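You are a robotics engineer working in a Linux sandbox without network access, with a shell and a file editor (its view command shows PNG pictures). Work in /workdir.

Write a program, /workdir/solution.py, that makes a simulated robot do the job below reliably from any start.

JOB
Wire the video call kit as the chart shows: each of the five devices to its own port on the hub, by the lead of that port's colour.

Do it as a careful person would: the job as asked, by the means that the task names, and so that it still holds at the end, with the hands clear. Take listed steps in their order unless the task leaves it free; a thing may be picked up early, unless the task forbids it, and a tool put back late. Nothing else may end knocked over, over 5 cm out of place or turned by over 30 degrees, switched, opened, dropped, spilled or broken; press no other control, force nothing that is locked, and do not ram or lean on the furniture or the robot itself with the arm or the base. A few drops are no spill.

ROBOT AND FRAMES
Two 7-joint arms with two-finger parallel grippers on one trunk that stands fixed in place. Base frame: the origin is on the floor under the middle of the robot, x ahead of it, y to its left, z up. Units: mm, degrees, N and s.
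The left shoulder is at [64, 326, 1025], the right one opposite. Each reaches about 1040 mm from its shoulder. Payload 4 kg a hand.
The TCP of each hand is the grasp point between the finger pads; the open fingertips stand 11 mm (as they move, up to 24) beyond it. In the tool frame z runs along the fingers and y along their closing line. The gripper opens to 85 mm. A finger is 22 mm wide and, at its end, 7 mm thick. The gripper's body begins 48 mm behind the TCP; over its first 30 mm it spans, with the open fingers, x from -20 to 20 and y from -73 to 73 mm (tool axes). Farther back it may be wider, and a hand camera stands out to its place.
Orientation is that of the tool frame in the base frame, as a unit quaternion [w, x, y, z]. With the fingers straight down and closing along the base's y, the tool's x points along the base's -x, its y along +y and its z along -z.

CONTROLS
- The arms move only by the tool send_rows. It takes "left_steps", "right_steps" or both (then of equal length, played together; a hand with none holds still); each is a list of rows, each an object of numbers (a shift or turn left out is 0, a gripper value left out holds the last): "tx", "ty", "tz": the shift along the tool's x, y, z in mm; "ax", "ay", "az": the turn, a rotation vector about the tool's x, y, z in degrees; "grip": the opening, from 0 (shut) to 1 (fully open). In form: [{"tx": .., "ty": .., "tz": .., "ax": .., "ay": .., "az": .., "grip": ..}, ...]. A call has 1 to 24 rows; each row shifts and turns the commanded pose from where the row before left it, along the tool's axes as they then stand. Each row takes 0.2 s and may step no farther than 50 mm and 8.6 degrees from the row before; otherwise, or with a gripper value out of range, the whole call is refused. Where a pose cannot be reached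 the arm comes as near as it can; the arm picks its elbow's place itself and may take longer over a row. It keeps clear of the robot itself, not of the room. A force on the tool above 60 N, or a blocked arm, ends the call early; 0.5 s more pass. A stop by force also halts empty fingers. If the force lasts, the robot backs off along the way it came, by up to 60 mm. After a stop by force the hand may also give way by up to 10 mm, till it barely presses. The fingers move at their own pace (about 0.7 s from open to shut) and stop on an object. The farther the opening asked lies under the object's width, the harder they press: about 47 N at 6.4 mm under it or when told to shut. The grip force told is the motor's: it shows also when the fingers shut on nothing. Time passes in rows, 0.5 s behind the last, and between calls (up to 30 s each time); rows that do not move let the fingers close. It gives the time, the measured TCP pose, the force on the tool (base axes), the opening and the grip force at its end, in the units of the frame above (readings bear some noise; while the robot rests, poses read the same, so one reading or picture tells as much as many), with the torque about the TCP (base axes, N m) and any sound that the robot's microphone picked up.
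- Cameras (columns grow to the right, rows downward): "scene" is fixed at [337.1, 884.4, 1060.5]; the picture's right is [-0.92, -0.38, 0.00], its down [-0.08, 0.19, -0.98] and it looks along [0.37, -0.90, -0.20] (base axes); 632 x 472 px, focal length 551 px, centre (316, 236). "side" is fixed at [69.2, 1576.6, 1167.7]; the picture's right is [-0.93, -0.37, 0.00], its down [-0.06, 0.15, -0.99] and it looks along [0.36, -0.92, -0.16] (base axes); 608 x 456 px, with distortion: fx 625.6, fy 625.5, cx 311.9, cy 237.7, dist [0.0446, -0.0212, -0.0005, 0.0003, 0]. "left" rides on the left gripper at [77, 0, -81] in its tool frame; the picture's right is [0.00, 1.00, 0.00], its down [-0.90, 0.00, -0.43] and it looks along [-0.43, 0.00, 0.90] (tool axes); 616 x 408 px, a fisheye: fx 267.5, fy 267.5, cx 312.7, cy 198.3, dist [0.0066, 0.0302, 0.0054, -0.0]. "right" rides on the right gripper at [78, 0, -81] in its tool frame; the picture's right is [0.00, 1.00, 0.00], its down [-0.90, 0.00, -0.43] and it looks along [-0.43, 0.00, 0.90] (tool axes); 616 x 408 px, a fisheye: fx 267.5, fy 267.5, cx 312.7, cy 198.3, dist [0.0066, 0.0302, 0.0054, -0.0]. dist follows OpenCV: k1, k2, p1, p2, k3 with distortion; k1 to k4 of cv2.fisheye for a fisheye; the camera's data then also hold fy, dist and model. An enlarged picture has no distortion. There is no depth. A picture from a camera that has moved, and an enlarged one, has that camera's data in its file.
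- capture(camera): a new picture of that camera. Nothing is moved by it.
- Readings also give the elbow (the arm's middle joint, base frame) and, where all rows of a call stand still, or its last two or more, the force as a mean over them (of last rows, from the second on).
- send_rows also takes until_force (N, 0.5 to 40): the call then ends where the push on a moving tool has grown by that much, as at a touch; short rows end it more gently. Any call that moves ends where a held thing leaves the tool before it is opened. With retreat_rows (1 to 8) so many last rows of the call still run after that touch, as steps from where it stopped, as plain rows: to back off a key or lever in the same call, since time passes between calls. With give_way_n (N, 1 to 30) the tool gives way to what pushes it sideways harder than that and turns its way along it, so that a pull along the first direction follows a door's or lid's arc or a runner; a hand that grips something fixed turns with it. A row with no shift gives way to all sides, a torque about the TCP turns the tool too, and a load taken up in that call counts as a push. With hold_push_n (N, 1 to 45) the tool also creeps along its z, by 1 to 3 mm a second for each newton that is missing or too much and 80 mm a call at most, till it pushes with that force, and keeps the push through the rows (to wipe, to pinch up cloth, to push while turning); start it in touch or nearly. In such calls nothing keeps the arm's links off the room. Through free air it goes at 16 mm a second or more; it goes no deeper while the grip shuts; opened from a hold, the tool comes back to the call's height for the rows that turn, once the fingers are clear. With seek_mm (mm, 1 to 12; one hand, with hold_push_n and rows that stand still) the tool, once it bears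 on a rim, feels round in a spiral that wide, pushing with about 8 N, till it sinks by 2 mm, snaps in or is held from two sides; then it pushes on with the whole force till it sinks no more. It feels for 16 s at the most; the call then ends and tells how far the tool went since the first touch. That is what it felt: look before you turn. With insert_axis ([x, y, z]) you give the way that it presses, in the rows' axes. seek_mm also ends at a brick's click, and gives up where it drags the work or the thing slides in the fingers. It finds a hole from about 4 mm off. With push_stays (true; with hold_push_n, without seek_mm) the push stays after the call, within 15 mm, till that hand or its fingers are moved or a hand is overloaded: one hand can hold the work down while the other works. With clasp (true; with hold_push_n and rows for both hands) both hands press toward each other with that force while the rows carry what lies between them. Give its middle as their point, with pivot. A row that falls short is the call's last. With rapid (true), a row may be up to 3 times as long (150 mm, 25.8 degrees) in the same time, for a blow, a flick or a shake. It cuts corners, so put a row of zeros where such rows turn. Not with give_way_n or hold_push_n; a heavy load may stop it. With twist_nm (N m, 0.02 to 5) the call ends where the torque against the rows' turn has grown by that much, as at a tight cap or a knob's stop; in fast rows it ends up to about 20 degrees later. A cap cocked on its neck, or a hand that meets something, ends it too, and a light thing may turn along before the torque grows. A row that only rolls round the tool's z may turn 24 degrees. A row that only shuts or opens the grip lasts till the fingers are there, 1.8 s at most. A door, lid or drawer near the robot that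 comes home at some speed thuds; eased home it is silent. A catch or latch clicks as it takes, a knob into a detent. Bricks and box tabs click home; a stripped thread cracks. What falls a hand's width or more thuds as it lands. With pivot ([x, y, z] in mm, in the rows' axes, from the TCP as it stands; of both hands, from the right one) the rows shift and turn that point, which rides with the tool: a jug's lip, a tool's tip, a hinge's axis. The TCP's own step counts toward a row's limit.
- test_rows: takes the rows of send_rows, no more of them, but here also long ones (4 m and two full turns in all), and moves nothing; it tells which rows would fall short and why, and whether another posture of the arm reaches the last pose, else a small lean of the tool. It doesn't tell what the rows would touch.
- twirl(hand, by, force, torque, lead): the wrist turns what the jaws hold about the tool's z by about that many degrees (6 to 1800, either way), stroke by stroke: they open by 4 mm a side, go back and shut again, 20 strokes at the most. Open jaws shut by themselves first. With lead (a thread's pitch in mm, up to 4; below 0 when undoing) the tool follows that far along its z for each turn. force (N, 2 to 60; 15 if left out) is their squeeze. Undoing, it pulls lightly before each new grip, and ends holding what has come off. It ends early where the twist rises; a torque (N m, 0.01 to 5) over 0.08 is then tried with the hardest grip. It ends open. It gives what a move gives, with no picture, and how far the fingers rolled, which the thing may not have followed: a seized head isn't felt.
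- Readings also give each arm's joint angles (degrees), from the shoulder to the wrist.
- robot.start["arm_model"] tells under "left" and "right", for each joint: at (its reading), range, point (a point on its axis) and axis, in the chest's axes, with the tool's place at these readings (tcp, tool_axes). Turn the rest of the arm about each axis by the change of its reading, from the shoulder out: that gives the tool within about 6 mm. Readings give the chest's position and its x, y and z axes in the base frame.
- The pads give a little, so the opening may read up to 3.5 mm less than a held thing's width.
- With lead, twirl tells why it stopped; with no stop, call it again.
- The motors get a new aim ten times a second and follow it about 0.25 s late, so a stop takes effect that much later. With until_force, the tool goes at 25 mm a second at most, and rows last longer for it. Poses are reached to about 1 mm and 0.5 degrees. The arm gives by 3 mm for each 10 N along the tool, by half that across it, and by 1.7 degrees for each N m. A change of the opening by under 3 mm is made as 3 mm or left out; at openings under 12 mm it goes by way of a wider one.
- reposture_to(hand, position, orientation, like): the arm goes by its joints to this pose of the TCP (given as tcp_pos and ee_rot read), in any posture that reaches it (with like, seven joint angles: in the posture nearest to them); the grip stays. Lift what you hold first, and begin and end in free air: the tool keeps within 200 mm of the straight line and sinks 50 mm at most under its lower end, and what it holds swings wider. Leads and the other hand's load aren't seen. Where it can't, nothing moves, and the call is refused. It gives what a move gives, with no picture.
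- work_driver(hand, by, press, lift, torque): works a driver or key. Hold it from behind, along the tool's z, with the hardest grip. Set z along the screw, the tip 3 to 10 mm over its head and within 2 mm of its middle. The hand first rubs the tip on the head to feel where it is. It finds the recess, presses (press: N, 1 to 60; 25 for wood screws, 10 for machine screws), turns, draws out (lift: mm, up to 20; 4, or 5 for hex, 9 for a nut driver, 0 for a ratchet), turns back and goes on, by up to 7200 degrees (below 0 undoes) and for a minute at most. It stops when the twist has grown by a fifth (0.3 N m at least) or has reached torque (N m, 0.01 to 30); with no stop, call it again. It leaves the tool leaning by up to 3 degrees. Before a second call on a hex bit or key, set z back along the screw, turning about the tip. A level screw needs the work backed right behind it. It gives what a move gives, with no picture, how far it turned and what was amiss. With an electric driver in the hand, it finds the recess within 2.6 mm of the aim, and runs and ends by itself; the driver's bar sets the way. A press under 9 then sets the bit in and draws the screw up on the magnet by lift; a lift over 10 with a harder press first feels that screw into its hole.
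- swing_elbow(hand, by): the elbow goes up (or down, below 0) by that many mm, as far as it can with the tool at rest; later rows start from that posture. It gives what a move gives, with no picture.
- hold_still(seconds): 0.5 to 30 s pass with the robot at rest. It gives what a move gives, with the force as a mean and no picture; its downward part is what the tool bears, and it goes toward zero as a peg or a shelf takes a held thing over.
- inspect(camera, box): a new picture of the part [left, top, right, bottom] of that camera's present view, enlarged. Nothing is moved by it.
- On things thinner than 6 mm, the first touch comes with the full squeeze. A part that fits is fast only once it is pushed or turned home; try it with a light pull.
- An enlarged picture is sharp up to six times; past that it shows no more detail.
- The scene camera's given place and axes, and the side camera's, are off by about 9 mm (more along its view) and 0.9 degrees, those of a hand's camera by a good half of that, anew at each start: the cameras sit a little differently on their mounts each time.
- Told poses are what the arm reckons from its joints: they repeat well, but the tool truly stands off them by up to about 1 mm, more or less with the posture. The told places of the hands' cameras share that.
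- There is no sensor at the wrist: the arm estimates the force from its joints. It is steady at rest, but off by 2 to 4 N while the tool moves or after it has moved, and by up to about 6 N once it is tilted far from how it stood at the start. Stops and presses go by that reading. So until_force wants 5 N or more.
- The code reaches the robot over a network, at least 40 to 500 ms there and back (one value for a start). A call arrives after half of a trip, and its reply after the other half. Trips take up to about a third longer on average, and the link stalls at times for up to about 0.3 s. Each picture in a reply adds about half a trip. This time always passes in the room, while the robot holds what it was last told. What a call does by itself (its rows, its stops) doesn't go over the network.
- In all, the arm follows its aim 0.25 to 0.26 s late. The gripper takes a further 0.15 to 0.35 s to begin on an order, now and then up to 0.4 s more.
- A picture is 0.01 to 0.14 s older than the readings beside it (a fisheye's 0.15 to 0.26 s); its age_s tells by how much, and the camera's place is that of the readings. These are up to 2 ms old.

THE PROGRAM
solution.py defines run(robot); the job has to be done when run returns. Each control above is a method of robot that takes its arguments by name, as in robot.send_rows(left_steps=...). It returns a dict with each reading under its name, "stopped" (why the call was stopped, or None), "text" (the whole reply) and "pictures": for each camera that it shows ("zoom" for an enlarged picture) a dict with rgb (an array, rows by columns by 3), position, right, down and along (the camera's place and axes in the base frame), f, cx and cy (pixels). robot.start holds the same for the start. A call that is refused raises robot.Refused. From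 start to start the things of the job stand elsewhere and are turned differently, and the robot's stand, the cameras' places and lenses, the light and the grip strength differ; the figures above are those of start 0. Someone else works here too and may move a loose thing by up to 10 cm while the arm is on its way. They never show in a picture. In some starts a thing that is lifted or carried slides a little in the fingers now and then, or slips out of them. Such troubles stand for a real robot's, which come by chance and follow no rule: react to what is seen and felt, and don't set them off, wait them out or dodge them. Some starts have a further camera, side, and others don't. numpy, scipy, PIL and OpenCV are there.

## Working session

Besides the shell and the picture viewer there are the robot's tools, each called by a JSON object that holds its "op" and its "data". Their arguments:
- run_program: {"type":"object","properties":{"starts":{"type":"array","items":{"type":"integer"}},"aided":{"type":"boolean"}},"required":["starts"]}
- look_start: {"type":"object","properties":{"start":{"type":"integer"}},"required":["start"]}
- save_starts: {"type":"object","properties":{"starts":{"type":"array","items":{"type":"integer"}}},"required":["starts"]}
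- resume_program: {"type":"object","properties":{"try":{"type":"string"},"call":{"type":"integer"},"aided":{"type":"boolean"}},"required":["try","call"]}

Start 0 reads:
time: 0.0
left_tcp_pos: [458.4, 291.0, 1099.1]
left_ee_rot: [0.0, 0.001, 1.0, 0.0]
left_ft_force: [0.0, 0.0, 0.0]
left_moment: [0.0, 0.0, 0.0]
left_grip_width: 85.2
left_grip_force: 0.1
left_joint angles: [133.5, -42.2, 78.3, 84.7, 42.3, 101.7, 131.5]
left_elbow: [259.0, 524.9, 1340.8]
right_tcp_pos: [435.6, -144.5, 1103.7]
right_ee_rot: [-0.001, 0.0, 1.0, 0.0]
right_ft_force: [0.0, 0.0, 0.0]
right_moment: [0.0, 0.0, 0.0]
right_grip_width: 85.2
right_grip_force: 0.0
right_joint angles: [3.5, 17.3, -32.1, 78.1, 9.0, 87.2, 145.2]
right_elbow: [182.1, -329.0, 1428.0]
chest position: [0.1, 0.1, 1024.8]
chest axes: [[1.0, -0.0004, 0.0], [0.0004, 1.0, 0.0], [0.0, 0.0, 1.0]]
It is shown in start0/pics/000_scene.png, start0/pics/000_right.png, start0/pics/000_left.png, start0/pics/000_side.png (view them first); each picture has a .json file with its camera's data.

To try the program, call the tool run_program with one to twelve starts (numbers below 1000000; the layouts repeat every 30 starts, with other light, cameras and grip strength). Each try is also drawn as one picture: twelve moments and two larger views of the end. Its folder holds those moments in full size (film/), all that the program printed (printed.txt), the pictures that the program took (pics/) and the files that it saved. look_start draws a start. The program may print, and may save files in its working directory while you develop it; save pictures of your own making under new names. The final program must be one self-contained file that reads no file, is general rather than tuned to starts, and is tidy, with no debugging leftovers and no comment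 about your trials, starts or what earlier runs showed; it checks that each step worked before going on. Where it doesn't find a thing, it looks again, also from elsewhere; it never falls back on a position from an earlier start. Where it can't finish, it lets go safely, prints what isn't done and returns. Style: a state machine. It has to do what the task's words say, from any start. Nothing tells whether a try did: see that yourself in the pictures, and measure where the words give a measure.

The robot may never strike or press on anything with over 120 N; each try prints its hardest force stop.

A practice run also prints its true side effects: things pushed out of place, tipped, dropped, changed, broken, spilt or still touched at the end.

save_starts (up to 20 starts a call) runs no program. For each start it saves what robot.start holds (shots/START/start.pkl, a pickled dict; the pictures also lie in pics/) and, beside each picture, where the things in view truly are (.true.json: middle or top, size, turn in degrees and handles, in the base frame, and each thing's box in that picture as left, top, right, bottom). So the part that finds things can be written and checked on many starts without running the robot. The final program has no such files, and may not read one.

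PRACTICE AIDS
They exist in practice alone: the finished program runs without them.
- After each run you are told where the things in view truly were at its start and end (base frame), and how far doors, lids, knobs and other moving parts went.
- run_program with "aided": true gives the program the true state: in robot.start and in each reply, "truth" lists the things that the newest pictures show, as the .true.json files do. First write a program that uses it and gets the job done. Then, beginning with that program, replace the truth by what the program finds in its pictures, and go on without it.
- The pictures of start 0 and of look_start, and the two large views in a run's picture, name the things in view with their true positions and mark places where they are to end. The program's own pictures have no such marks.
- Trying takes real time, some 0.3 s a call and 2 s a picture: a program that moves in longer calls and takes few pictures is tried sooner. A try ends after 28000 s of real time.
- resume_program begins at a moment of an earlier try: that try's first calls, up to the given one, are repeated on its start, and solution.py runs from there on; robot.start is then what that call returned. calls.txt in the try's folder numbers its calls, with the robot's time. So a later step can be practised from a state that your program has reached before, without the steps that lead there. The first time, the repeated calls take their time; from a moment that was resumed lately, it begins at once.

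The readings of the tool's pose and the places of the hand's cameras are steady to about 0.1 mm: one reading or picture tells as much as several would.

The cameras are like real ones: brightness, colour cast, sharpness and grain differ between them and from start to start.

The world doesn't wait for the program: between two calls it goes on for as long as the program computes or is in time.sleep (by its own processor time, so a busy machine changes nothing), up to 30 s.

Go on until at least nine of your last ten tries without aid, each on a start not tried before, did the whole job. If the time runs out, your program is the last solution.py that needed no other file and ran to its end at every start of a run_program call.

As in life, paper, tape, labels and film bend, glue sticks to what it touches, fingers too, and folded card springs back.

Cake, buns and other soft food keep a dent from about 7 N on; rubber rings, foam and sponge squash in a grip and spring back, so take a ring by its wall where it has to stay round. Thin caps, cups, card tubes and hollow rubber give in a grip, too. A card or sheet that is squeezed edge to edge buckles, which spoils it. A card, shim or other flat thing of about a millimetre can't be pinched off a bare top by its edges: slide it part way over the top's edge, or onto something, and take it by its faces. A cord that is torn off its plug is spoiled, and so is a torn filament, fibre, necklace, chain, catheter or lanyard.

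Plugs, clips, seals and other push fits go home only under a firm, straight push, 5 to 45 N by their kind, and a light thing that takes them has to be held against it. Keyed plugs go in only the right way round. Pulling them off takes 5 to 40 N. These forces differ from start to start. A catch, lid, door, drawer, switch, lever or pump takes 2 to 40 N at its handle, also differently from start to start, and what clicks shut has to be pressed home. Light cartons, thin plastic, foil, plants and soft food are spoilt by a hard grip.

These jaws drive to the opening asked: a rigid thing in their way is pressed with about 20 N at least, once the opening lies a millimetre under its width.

```bash
cd /workdir; ls -laR . | head -60; for f in start0/pics/*.json; do echo $f; cat $f; echo; done; nproc; free -g; python3 -V
```

```text
.:
total 16
drwxr-xr-x  4 agent agent 4096 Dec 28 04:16 .
drwxr-xr-x 22 root  root  4096 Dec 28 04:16 ..
drwxr-xr-x  2 agent agent 4096 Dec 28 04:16 pics
drwxr-xr-x  3 agent agent 4096 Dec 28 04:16 start0

./pics:
total 8
drwxr-xr-x 2 agent agent 4096 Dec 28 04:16 .
drwxr-xr-x 4 agent agent 4096 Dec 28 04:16 ..

./start0:
total 12
drwxr-xr-x 3 agent agent 4096 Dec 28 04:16 .
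drwxr-xr-x 4 agent agent 4096 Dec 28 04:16 ..
drwxr-xr-x 2 agent agent 4096 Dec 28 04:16 pics

./start0/pics:
total 1612
drwxr-xr-x 2 agent agent   4096 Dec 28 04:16 .
drwxr-xr-x 3 agent agent   4096 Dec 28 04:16 ..
-rw-r--r-- 1 agent agent    268 Jan  1  1970 000_left.json
-rw-r--r-- 1 agent agent 387856 Jan  1  1970 000_left.png
-rw-r--r-- 1 agent agent    267 Jan  1  1970 000_right.json
-rw-r--r-- 1 agent agent 420299 Jan  1  1970 000_right.png
-rw-r--r-- 1 agent agent    197 Jan  1  1970 000_scene.json
-rw-r--r-- 1 agent agent 462666 Jan  1  1970 000_scene.png
-rw-r--r-- 1 agent agent    276 Jan  1  1970 000_side.json
-rw-r--r-- 1 agent agent 352221 Jan  1  1970 000_side.png
start0/pics/000_left.json
{"position": [381.5, 291.4, 1180.7], "right": [0.0003, 1.0, -0.0002], "down": [0.9025, -0.0001, 0.4307], "along": [0.4307, -0.0003, -0.9025], "f": 267.5, "cx": 312.7, "cy": 198.3, "fy": 267.5, "dist": [0.0066, 0.0302, 0.0054, -0.0], "model": "fisheye", "age_s": 0.228}
start0/pics/000_right.json
{"position": [358.7, -144.7, 1185.3], "right": [-0.0009, 1.0, -0.0002], "down": [0.9033, 0.001, 0.4289], "along": [0.4289, 0.0003, -0.9033], "f": 267.5, "cx": 312.7, "cy": 198.3, "fy": 267.5, "dist": [0.0066, 0.0302, 0.0054, -0.0], "model": "fisheye", "age_s": 0.214}
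start0/pics/000_scene.json
{"position": [337.1, 884.4, 1060.5], "right": [-0.9239, -0.3827, 0.0], "down": [-0.0782, 0.1887, -0.9789], "along": [0.3746, -0.9044, -0.2042], "f": 550.8, "cx": 316.0, "cy": 236.0, "age_s": 0.055}
start0/pics/000_side.json
{"position": [69.2, 1576.6, 1167.7], "right": [-0.9303, -0.3668, 0.0], "down": [-0.0601, 0.1524, -0.9865], "along": [0.3618, -0.9177, -0.1638], "f": 625.6, "cx": 311.9, "cy": 237.7, "fy": 625.5, "dist": [0.0446, -0.0212, -0.0005, 0.0003, 0], "model": "radial", "age_s": 0.045}
2
               total        used        free      shared  buff/cache   available
Mem:               3           0           3           0           0           3
Swap:              0           0           0
Python 3.13.15
```

View /workdir/start0/pics/000_scene.png

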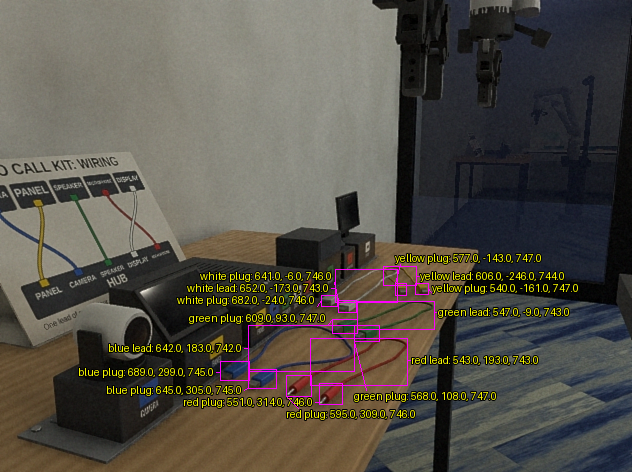

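View /workdir/start0/pics/000_right.png

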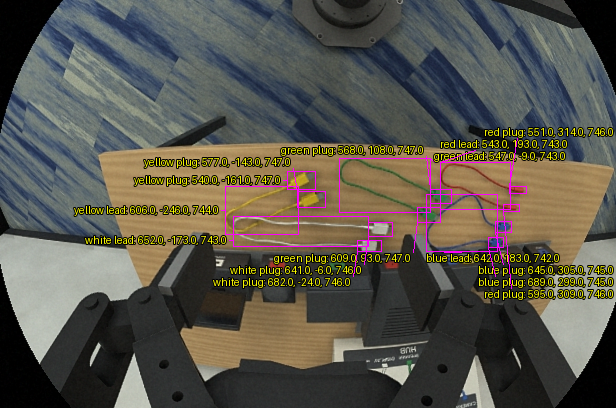

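View /workdir/start0/pics/000_left.png

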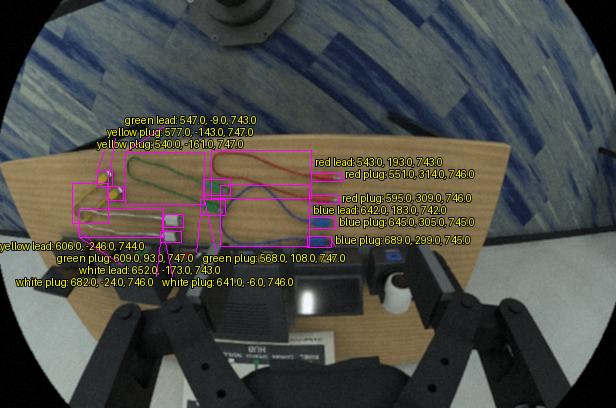

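View /workdir/start0/pics/000_side.png

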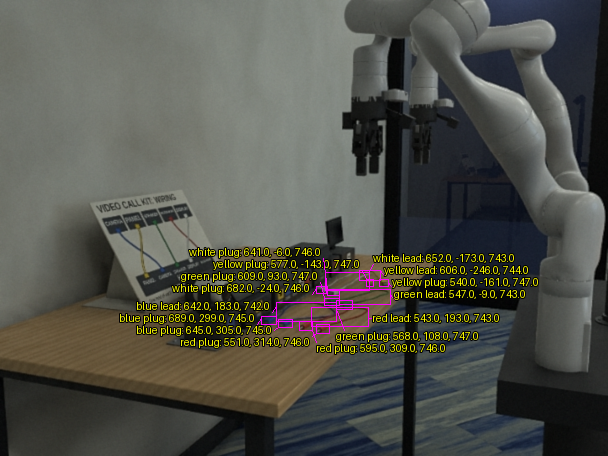

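{"op": "save_starts", "data": {"starts": [0,1,2,3,4,5,6,7,8,9,10,11,12,13,14,15,16,17,18,19]}}

```text
shots/0: start.pkl, pics/000_scene.true.json, pics/000_right.true.json, pics/000_left.true.json, pics/000_side.true.json
shots/1: start.pkl, pics/000_scene.true.json, pics/000_right.true.json, pics/000_left.true.json, pics/000_side.true.json
shots/2: start.pkl, pics/000_scene.true.json, pics/000_right.true.json, pics/000_left.true.json, pics/000_side.true.json
shots/3: start.pkl, pics/000_scene.true.json, pics/000_right.true.json, pics/000_left.true.json, pics/000_side.true.json
shots/4: start.pkl, pics/000_scene.true.json, pics/000_right.true.json, pics/000_left.true.json, pics/000_side.true.json
shots/5: start.pkl, pics/000_scene.true.json, pics/000_right.true.json, pics/000_left.true.json, pics/000_side.true.json
shots/6: start.pkl, pics/000_scene.true.json, pics/000_right.true.json, pics/000_left.true.json, pics/000_side.true.json
shots/7: start.pkl, pics/000_scene.true.json, pics/000_right.true.json, pics/000_left.true.json, pics/000_side.true.json
shots/8: start.pkl, pics/000_scene.true.json, pics/000_right.true.json, pics/000_left.true.json, pics/000_side.true.json
shots/9: start.pkl, pics/000_scene.true.json, pics/000_right.true.json, pics/000_left.true.json, pics/000_side.true.json
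shots/10: start.pkl, pics/000_scene.true.json, pics/000_right.true.json, pics/000_left.true.json, pics/000_side.true.json
shots/11: start.pkl, pics/000_scene.true.json, pics/000_right.true.json, pics/000_left.true.json, pics/000_side.true.json
shots/12: start.pkl, pics/000_scene.true.json, pics/000_right.true.json, pics/000_left.true.json, pics/000_side.true.json
shots/13: start.pkl, pics/000_scene.true.json, pics/000_right.true.json, pics/000_left.true.json, pics/000_side.true.json
shots/14: start.pkl, pics/000_scene.true.json, pics/000_right.true.json, pics/000_left.true.json, pics/000_side.true.json
shots/15: start.pkl, pics/000_scene.true.json, pics/000_right.true.json, pics/000_left.true.json, pics/000_side.true.json
shots/16: start.pkl, pics/000_scene.true.json, pics/000_right.true.json, pics/000_left.true.json, pics/000_side.true.json
shots/17: start.pkl, pics/000_scene.true.json, pics/000_right.true.json, pics/000_left.true.json, pics/000_side.true.json
shots/18: start.pkl, pics/000_scene.true.json, pics/000_right.true.json, pics/000_left.true.json, pics/000_side.true.json
shots/19: start.pkl, pics/000_scene.true.json, pics/000_right.true.json, pics/000_left.true.json, pics/000_side.true.json
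```

{"op": "save_starts", "data": {"starts": [20,21,22,23,24,25,26,27,28,29,30,31]}}

```text
shots/20: start.pkl, pics/000_scene.true.json, pics/000_right.true.json, pics/000_left.true.json, pics/000_side.true.json
shots/21: start.pkl, pics/000_scene.true.json, pics/000_right.true.json, pics/000_left.true.json, pics/000_side.true.json
shots/22: start.pkl, pics/000_scene.true.json, pics/000_right.true.json, pics/000_left.true.json, pics/000_side.true.json
shots/23: start.pkl, pics/000_scene.true.json, pics/000_right.true.json, pics/000_left.true.json, pics/000_side.true.json
shots/24: start.pkl, pics/000_scene.true.json, pics/000_right.true.json, pics/000_left.true.json, pics/000_side.true.json
shots/25: start.pkl, pics/000_scene.true.json, pics/000_right.true.json, pics/000_left.true.json, pics/000_side.true.json
shots/26: start.pkl, pics/000_scene.true.json, pics/000_right.true.json, pics/000_left.true.json, pics/000_side.true.json
shots/27: start.pkl, pics/000_scene.true.json, pics/000_right.true.json, pics/000_left.true.json, pics/000_side.true.json
shots/28: start.pkl, pics/000_scene.true.json, pics/000_right.true.json, pics/000_left.true.json, pics/000_side.true.json
shots/29: start.pkl, pics/000_scene.true.json, pics/000_right.true.json, pics/000_left.true.json, pics/000_side.true.json
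shots/30: start.pkl, pics/000_scene.true.json, pics/000_right.true.json, pics/000_left.true.json, pics/000_side.true.json
shots/31: start.pkl, pics/000_scene.true.json, pics/000_right.true.json, pics/000_left.true.json, pics/000_side.true.json
```

```bash
cd /workdir; ls shots/0 shots/0/pics; cat shots/0/pics/000_left.true.json; echo; python3 -c "
import pickle
s=pickle.load(open('shots/0/start.pkl','rb'))
for k,v in s.items():
    if k=='pictures':
        for c,p in v.items(): print(c,{a:(b if a!='rgb' else b.shape) for a,b in p.items()})
    else: print(k,':',v)
"; pip list 2>/dev/null
```

```text
shots/0:
pics
start.pkl

shots/0/pics:
000_left.json
000_left.png
000_left.true.json
000_right.json
000_right.png
000_right.true.json
000_scene.json
000_scene.png
000_scene.true.json
000_side.json
000_side.png
000_side.true.json
{"time_s": 0.0, "things": [{"name": "blue lead", "centre": [642.0, 183.0, 742.0], "corners": [[611.0, 123.0, 742.0], [687.0, 119.0, 742.0], [686.0, 277.0, 745.0], [573.0, 202.0, 742.0]], "top_z": 745.0, "box": [220, 185, 309, 246]}, {"name": "blue plug", "centre": [645.0, 305.0, 745.0], "size": [17.0, 11.0, 49.0], "yaw": -7.0, "tilt": 90, "foot_top_z": [740.0, 751.0], "box": [309, 217, 335, 228]}, {"name": "blue plug", "centre": [689.0, 299.0, 745.0], "size": [17.0, 11.0, 49.0], "yaw": -8.0, "tilt": 90, "foot_top_z": [740.0, 751.0], "box": [307, 236, 331, 247]}, {"name": "yellow lead", "centre": [606.0, -246.0, 744.0], "corners": [[621.0, -311.0, 745.0], [649.0, -294.0, 746.0], [587.0, -166.0, 747.0], [552.0, -183.0, 747.0]], "top_z": 747.0, "box": [72, 183, 108, 223]}, {"name": "yellow plug", "centre": [540.0, -161.0, 747.0], "size": [16.0, 14.0, 53.0], "yaw": 28.0, "tilt": 90, "foot_top_z": [740.0, 754.0], "box": [97, 170, 112, 186]}, {"name": "yellow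 plug", "centre": [577.0, -143.0, 747.0], "size": [16.0, 14.0, 53.0], "yaw": 24.0, "tilt": 90, "foot_top_z": [740.0, 754.0], "box": [107, 186, 123, 200]}, {"name": "green lead", "centre": [547.0, -9.0, 743.0], "corners": [[534.0, -90.0, 742.0], [600.0, 70.0, 747.0], [559.0, 86.0, 747.0], [503.0, -78.0, 742.0]], "top_z": 747.0, "box": [125, 152, 204, 204]}, {"name": "green plug", "centre": [568.0, 108.0, 747.0], "size": [16.0, 14.0, 53.0], "yaw": -21.0, "tilt": 90, "foot_top_z": [740.0, 754.0], "box": [203, 179, 230, 195]}, {"name": "green plug", "centre": [609.0, 93.0, 747.0], "size": [16.0, 14.0, 53.0], "yaw": -21.0, "tilt": 90, "foot_top_z": [740.0, 754.0], "box": [200, 199, 225, 215]}, {"name": "red lead", "centre": [543.0, 193.0, 743.0], "corners": [[537.0, 109.0, 742.0], [592.0, 284.0, 746.0], [548.0, 289.0, 746.0], [505.0, 120.0, 742.0]], "top_z": 746.0, "box": [211, 150, 311, 198]}, {"name": "red plug", "centre": [551.0, 314.0, 746.0], "size": [12.0, 12.0, 54.0], "yaw": -6.0, "tilt": 90, "foot_top_z": [740.0, 752.0], "box": [311, 173, 341, 181]}, {"name": "red plug", "centre": [595.0, 309.0, 746.0], "size": [12.0, 12.0, 54.0], "yaw": -6.0, "tilt": 90, "foot_top_z": [740.0, 752.0], "box": [309, 195, 338, 203]}, {"name": "white lead", "centre": [652.0, -173.0, 743.0], "corners": [[658.0, -292.0, 742.0], [682.0, -46.0, 746.0], [638.0, -29.0, 746.0], [624.0, -288.0, 744.0]], "top_z": 746.0, "box": [79, 209, 163, 237]}, {"name": "white plug", "centre": [641.0, -6.0, 746.0], "size": [21.0, 12.0, 49.0], "yaw": -6.0, "tilt": 90, "foot_top_z": [740.0, 752.0], "box": [162, 214, 183, 227]}, {"name": "white plug", "centre": [682.0, -24.0, 746.0], "size": [21.0, 12.0, 49.0], "yaw": 0.0, "tilt": 90, "foot_top_z": [740.0, 752.0], "box": [160, 231, 181, 242]}]}
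stopped : None
text : time: 0.0
left_tcp_pos: [458.4, 291.0, 1099.1]
left_ee_rot: [0.0, 0.001, 1.0, 0.0]
left_ft_force: [0.0, 0.0, 0.0]
left_moment: [0.0, 0.0, 0.0]
left_grip_width: 85.2
left_grip_force: 0.1
left_joint angles: [133.5, -42.2, 78.3, 84.7, 42.3, 101.7, 131.5]
left_elbow: [259.0, 524.9, 1340.8]
right_tcp_pos: [435.6, -144.5, 1103.7]
right_ee_rot: [-0.001, 0.0, 1.0, 0.0]
right_ft_force: [0.0, 0.0, 0.0]
right_moment: [0.0, 0.0, 0.0]
right_grip_width: 85.2
right_grip_force: 0.0
right_joint angles: [3.5, 17.3, -32.1, 78.1, 9.0, 87.2, 145.2]
right_elbow: [182.1, -329.0, 1428.0]
chest position: [0.1, 0.1, 1024.8]
chest axes: [[1.0, -0.0004, 0.0], [0.0004, 1.0, 0.0], [0.0, 0.0, 1.0]]
time : 0.0
left_tcp_pos : [458.4, 291.0, 1099.1]
left_ee_rot : [0.0, 0.001, 1.0, 0.0]
left_ft_force : [0.0, 0.0, 0.0]
left_moment : [0.0, 0.0, 0.0]
left_grip_width : 85.2
left_grip_force : 0.1
left_joint angles : [133.5, -42.2, 78.3, 84.7, 42.3, 101.7, 131.5]
left_elbow : [259.0, 524.9, 1340.8]
right_tcp_pos : [435.6, -144.5, 1103.7]
right_ee_rot : [-0.001, 0.0, 1.0, 0.0]
right_ft_force : [0.0, 0.0, 0.0]
right_moment : [0.0, 0.0, 0.0]
right_grip_width : 85.2
right_grip_force : 0.0
right_joint angles : [3.5, 17.3, -32.1, 78.1, 9.0, 87.2, 145.2]
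right_elbow : [182.1, -329.0, 1428.0]
chest position : [0.1, 0.1, 1024.8]
chest axes : [[1.0, -0.0004, 0.0], [0.0004, 1.0, 0.0], [0.0, 0.0, 1.0]]
scene {'position': array([ 337.1,  884.4, 1060.5]), 'right': array([-0.9239, -0.3827,  0.    ]), 'down': array([-0.0782,  0.1887, -0.9789]), 'along': array([ 0.3746, -0.9044, -0.2042]), 'f': 550.8, 'cx': 316.0, 'cy': 236.0, 'age_s': 0.055, 'rgb': (472, 632, 3)}
right {'position': array([ 358.7, -144.7, 1185.3]), 'right': array([-9.e-04,  1.e+00, -2.e-04]), 'down': array([0.9033, 0.001 , 0.4289]), 'along': array([ 4.289e-01,  3.000e-04, -9.033e-01]), 'f': 267.5, 'cx': 312.7, 'cy': 198.3, 'fy': 267.5, 'dist': array([ 0.0066,  0.0302,  0.0054, -0.    ]), 'model': 'fisheye', 'age_s': 0.214, 'rgb': (408, 616, 3)}
left {'position': array([ 381.5,  291.4, 1180.7]), 'right': array([ 3.e-04,  1.e+00, -2.e-04]), 'down': array([ 9.025e-01, -1.000e-04,  4.307e-01]), 'along': array([ 4.307e-01, -3.000e-04, -9.025e-01]), 'f': 267.5, 'cx': 312.7, 'cy': 198.3, 'fy': 267.5, 'dist': array([ 0.0066,  0.0302,  0.0054, -0.    ]), 'model': 'fisheye', 'age_s': 0.228, 'rgb': (408, 616, 3)}
side {'position': array([  69.2, 1576.6, 1167.7]), 'right': array([-0.9303, -0.3668,  0.    ]), 'down': array([-0.0601,  0.1524, -0.9865]), 'along': array([ 0.3618, -0.9177, -0.1638]), 'f': 625.6, 'cx': 311.9, 'cy': 237.7, 'fy': 625.5, 'dist': array([ 0.0446, -0.0212, -0.0005,  0.0003,  0.    ]), 'model': 'radial', 'age_s': 0.045, 'rgb': (456, 608, 3)}
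arm_model : {'left': {'at': [133.47, -42.22, 78.3, 84.73, 42.27, 101.74, 131.46], 'range': [[-175.0, 175.0], [-126.0, 126.0], [-175.0, 175.0], [2.0, 145.0], [-175.0, 175.0], [-117.0, 117.0], [-175.0, 175.0]], 'point': [[60.0, 330.0, -128.4], [63.9, 326.3, 0.0], [165.8, 424.5, 155.8], [258.9, 524.7, 315.8], [389.7, 369.1, 362.4], [458.1, 291.2, 384.0], [458.1, 291.1, 216.6]], 'axis': [[0.0, 0.0, -1.0], [0.7258, -0.6879, 0.0], [0.4623, 0.4878, 0.7405], [0.6461, 0.3867, -0.6581], [0.6472, -0.7346, 0.2037], [0.7502, 0.6612, 0.0007], [0.0006, 0.0003, -1.0]], 'slides': [False, False, False, False, False, False, False], 'tcp': [458.2, 291.2, 74.5], 'tool_axes': [[-1.0, 0.0011, -0.0006], [0.0011, 1.0, 0.0003], [0.0006, 0.0003, -1.0]]}, 'right': {'at': [3.46, 17.3, -32.05, 78.09, 9.03, 87.22, 145.22], 'range': [[-175.0, 175.0], [-126.0, 126.0], [-175.0, 175.0], [2.0, 145.0], [-175.0, 175.0], [-117.0, 117.0], [-175.0, 175.0]], 'point': [[60.0, -330.0, -128.4], [60.3, -335.4, 0.0], [123.1, -338.0, 200.9], [182.0, -329.0, 402.7], [349.5, -205.0, 393.4], [436.3, -144.5, 388.2], [435.9, -144.3, 220.7]], 'axis': [[0.0, 0.0, 1.0], [-0.0603, 0.9982, 0.0], [-0.2968, -0.0179, -0.9548], [-0.5569, 0.8155, 0.1578], [-0.8203, -0.5698, 0.0495], [-0.5704, 0.8214, 0.001], [0.0014, -0.0003, 1.0]], 'slides': [False, False, False, False, False, False, False], 'tcp': [435.7, -144.3, 78.7], 'tool_axes': [[-1.0, 0.0, 0.0014], [0.0, 1.0, 0.0003], [-0.0014, 0.0003, -1.0]]}}
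```

```bash
cd /workdir; mkdir -p tmp; cat > montage.py <<'E'
import sys
from PIL import Image, ImageDraw
def montage(files, out, cols=3, scale=1.0, labels=None):
    ims=[Image.open(f).convert('RGB') if isinstance(f,str) else f for f in files]
    w=max(i.width for i in ims); h=max(i.height for i in ims)
    w2,h2=int(w*scale),int(h*scale)
    rows=(len(ims)+cols-1)//cols
    M=Image.new('RGB',(cols*w2,rows*h2))
    for k,i in enumerate(ims):
        i=i.resize((int(i.width*scale),int(i.height*scale)),Image.LANCZOS)
        d=ImageDraw.Draw(i); d.text((3,3),labels[k] if labels else (files[k][-34:] if isinstance(files[k],str) else str(k)),fill=(255,255,0))
        M.paste(i,((k%cols)*w2,(k//cols)*h2))
    M.save(out)
if __name__=='__main__':
    montage(sys.argv[4:],sys.argv[1],int(sys.argv[2]),float(sys.argv[3]))
E
python3 montage.py tmp/m1.png 3 1.0 shots/{0,1,2,3,4,5,6,7,8}/pics/000_scene.png
python3 montage.py tmp/m2.png 3 1.0 shots/{0,1,2,3,4,5,6,7,8}/pics/000_right.png
python3 -c "import numpy,scipy,cv2,PIL;print(numpy.__version__,scipy.__version__,cv2.__version__,PIL.__version__)"; python3 -c "import matplotlib" ; python3 -c "import mujoco"; python3 -c "import torch"; python3 -c "import sklearn"; which gcc
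```

```text
2.3.5 1.16.1 4.12.0 12.3.0Traceback (most recent call last):
  File "<string>", line 1, in <module>
    import matplotlib
ModuleNotFoundError: No module named 'matplotlib'
Traceback (most recent call last):
  File "<string>", line 1, in <module>
    import torch
ModuleNotFoundError: No module named 'torch'
Traceback (most recent call last):
  File "<string>", line 1, in <module>
    import sklearn
ModuleNotFoundError: No module named 'sklearn'
which: no gcc in (/usr/local/sbin:/usr/local/bin:/usr/sbin:/usr/bin:/sbin:/bin)
```

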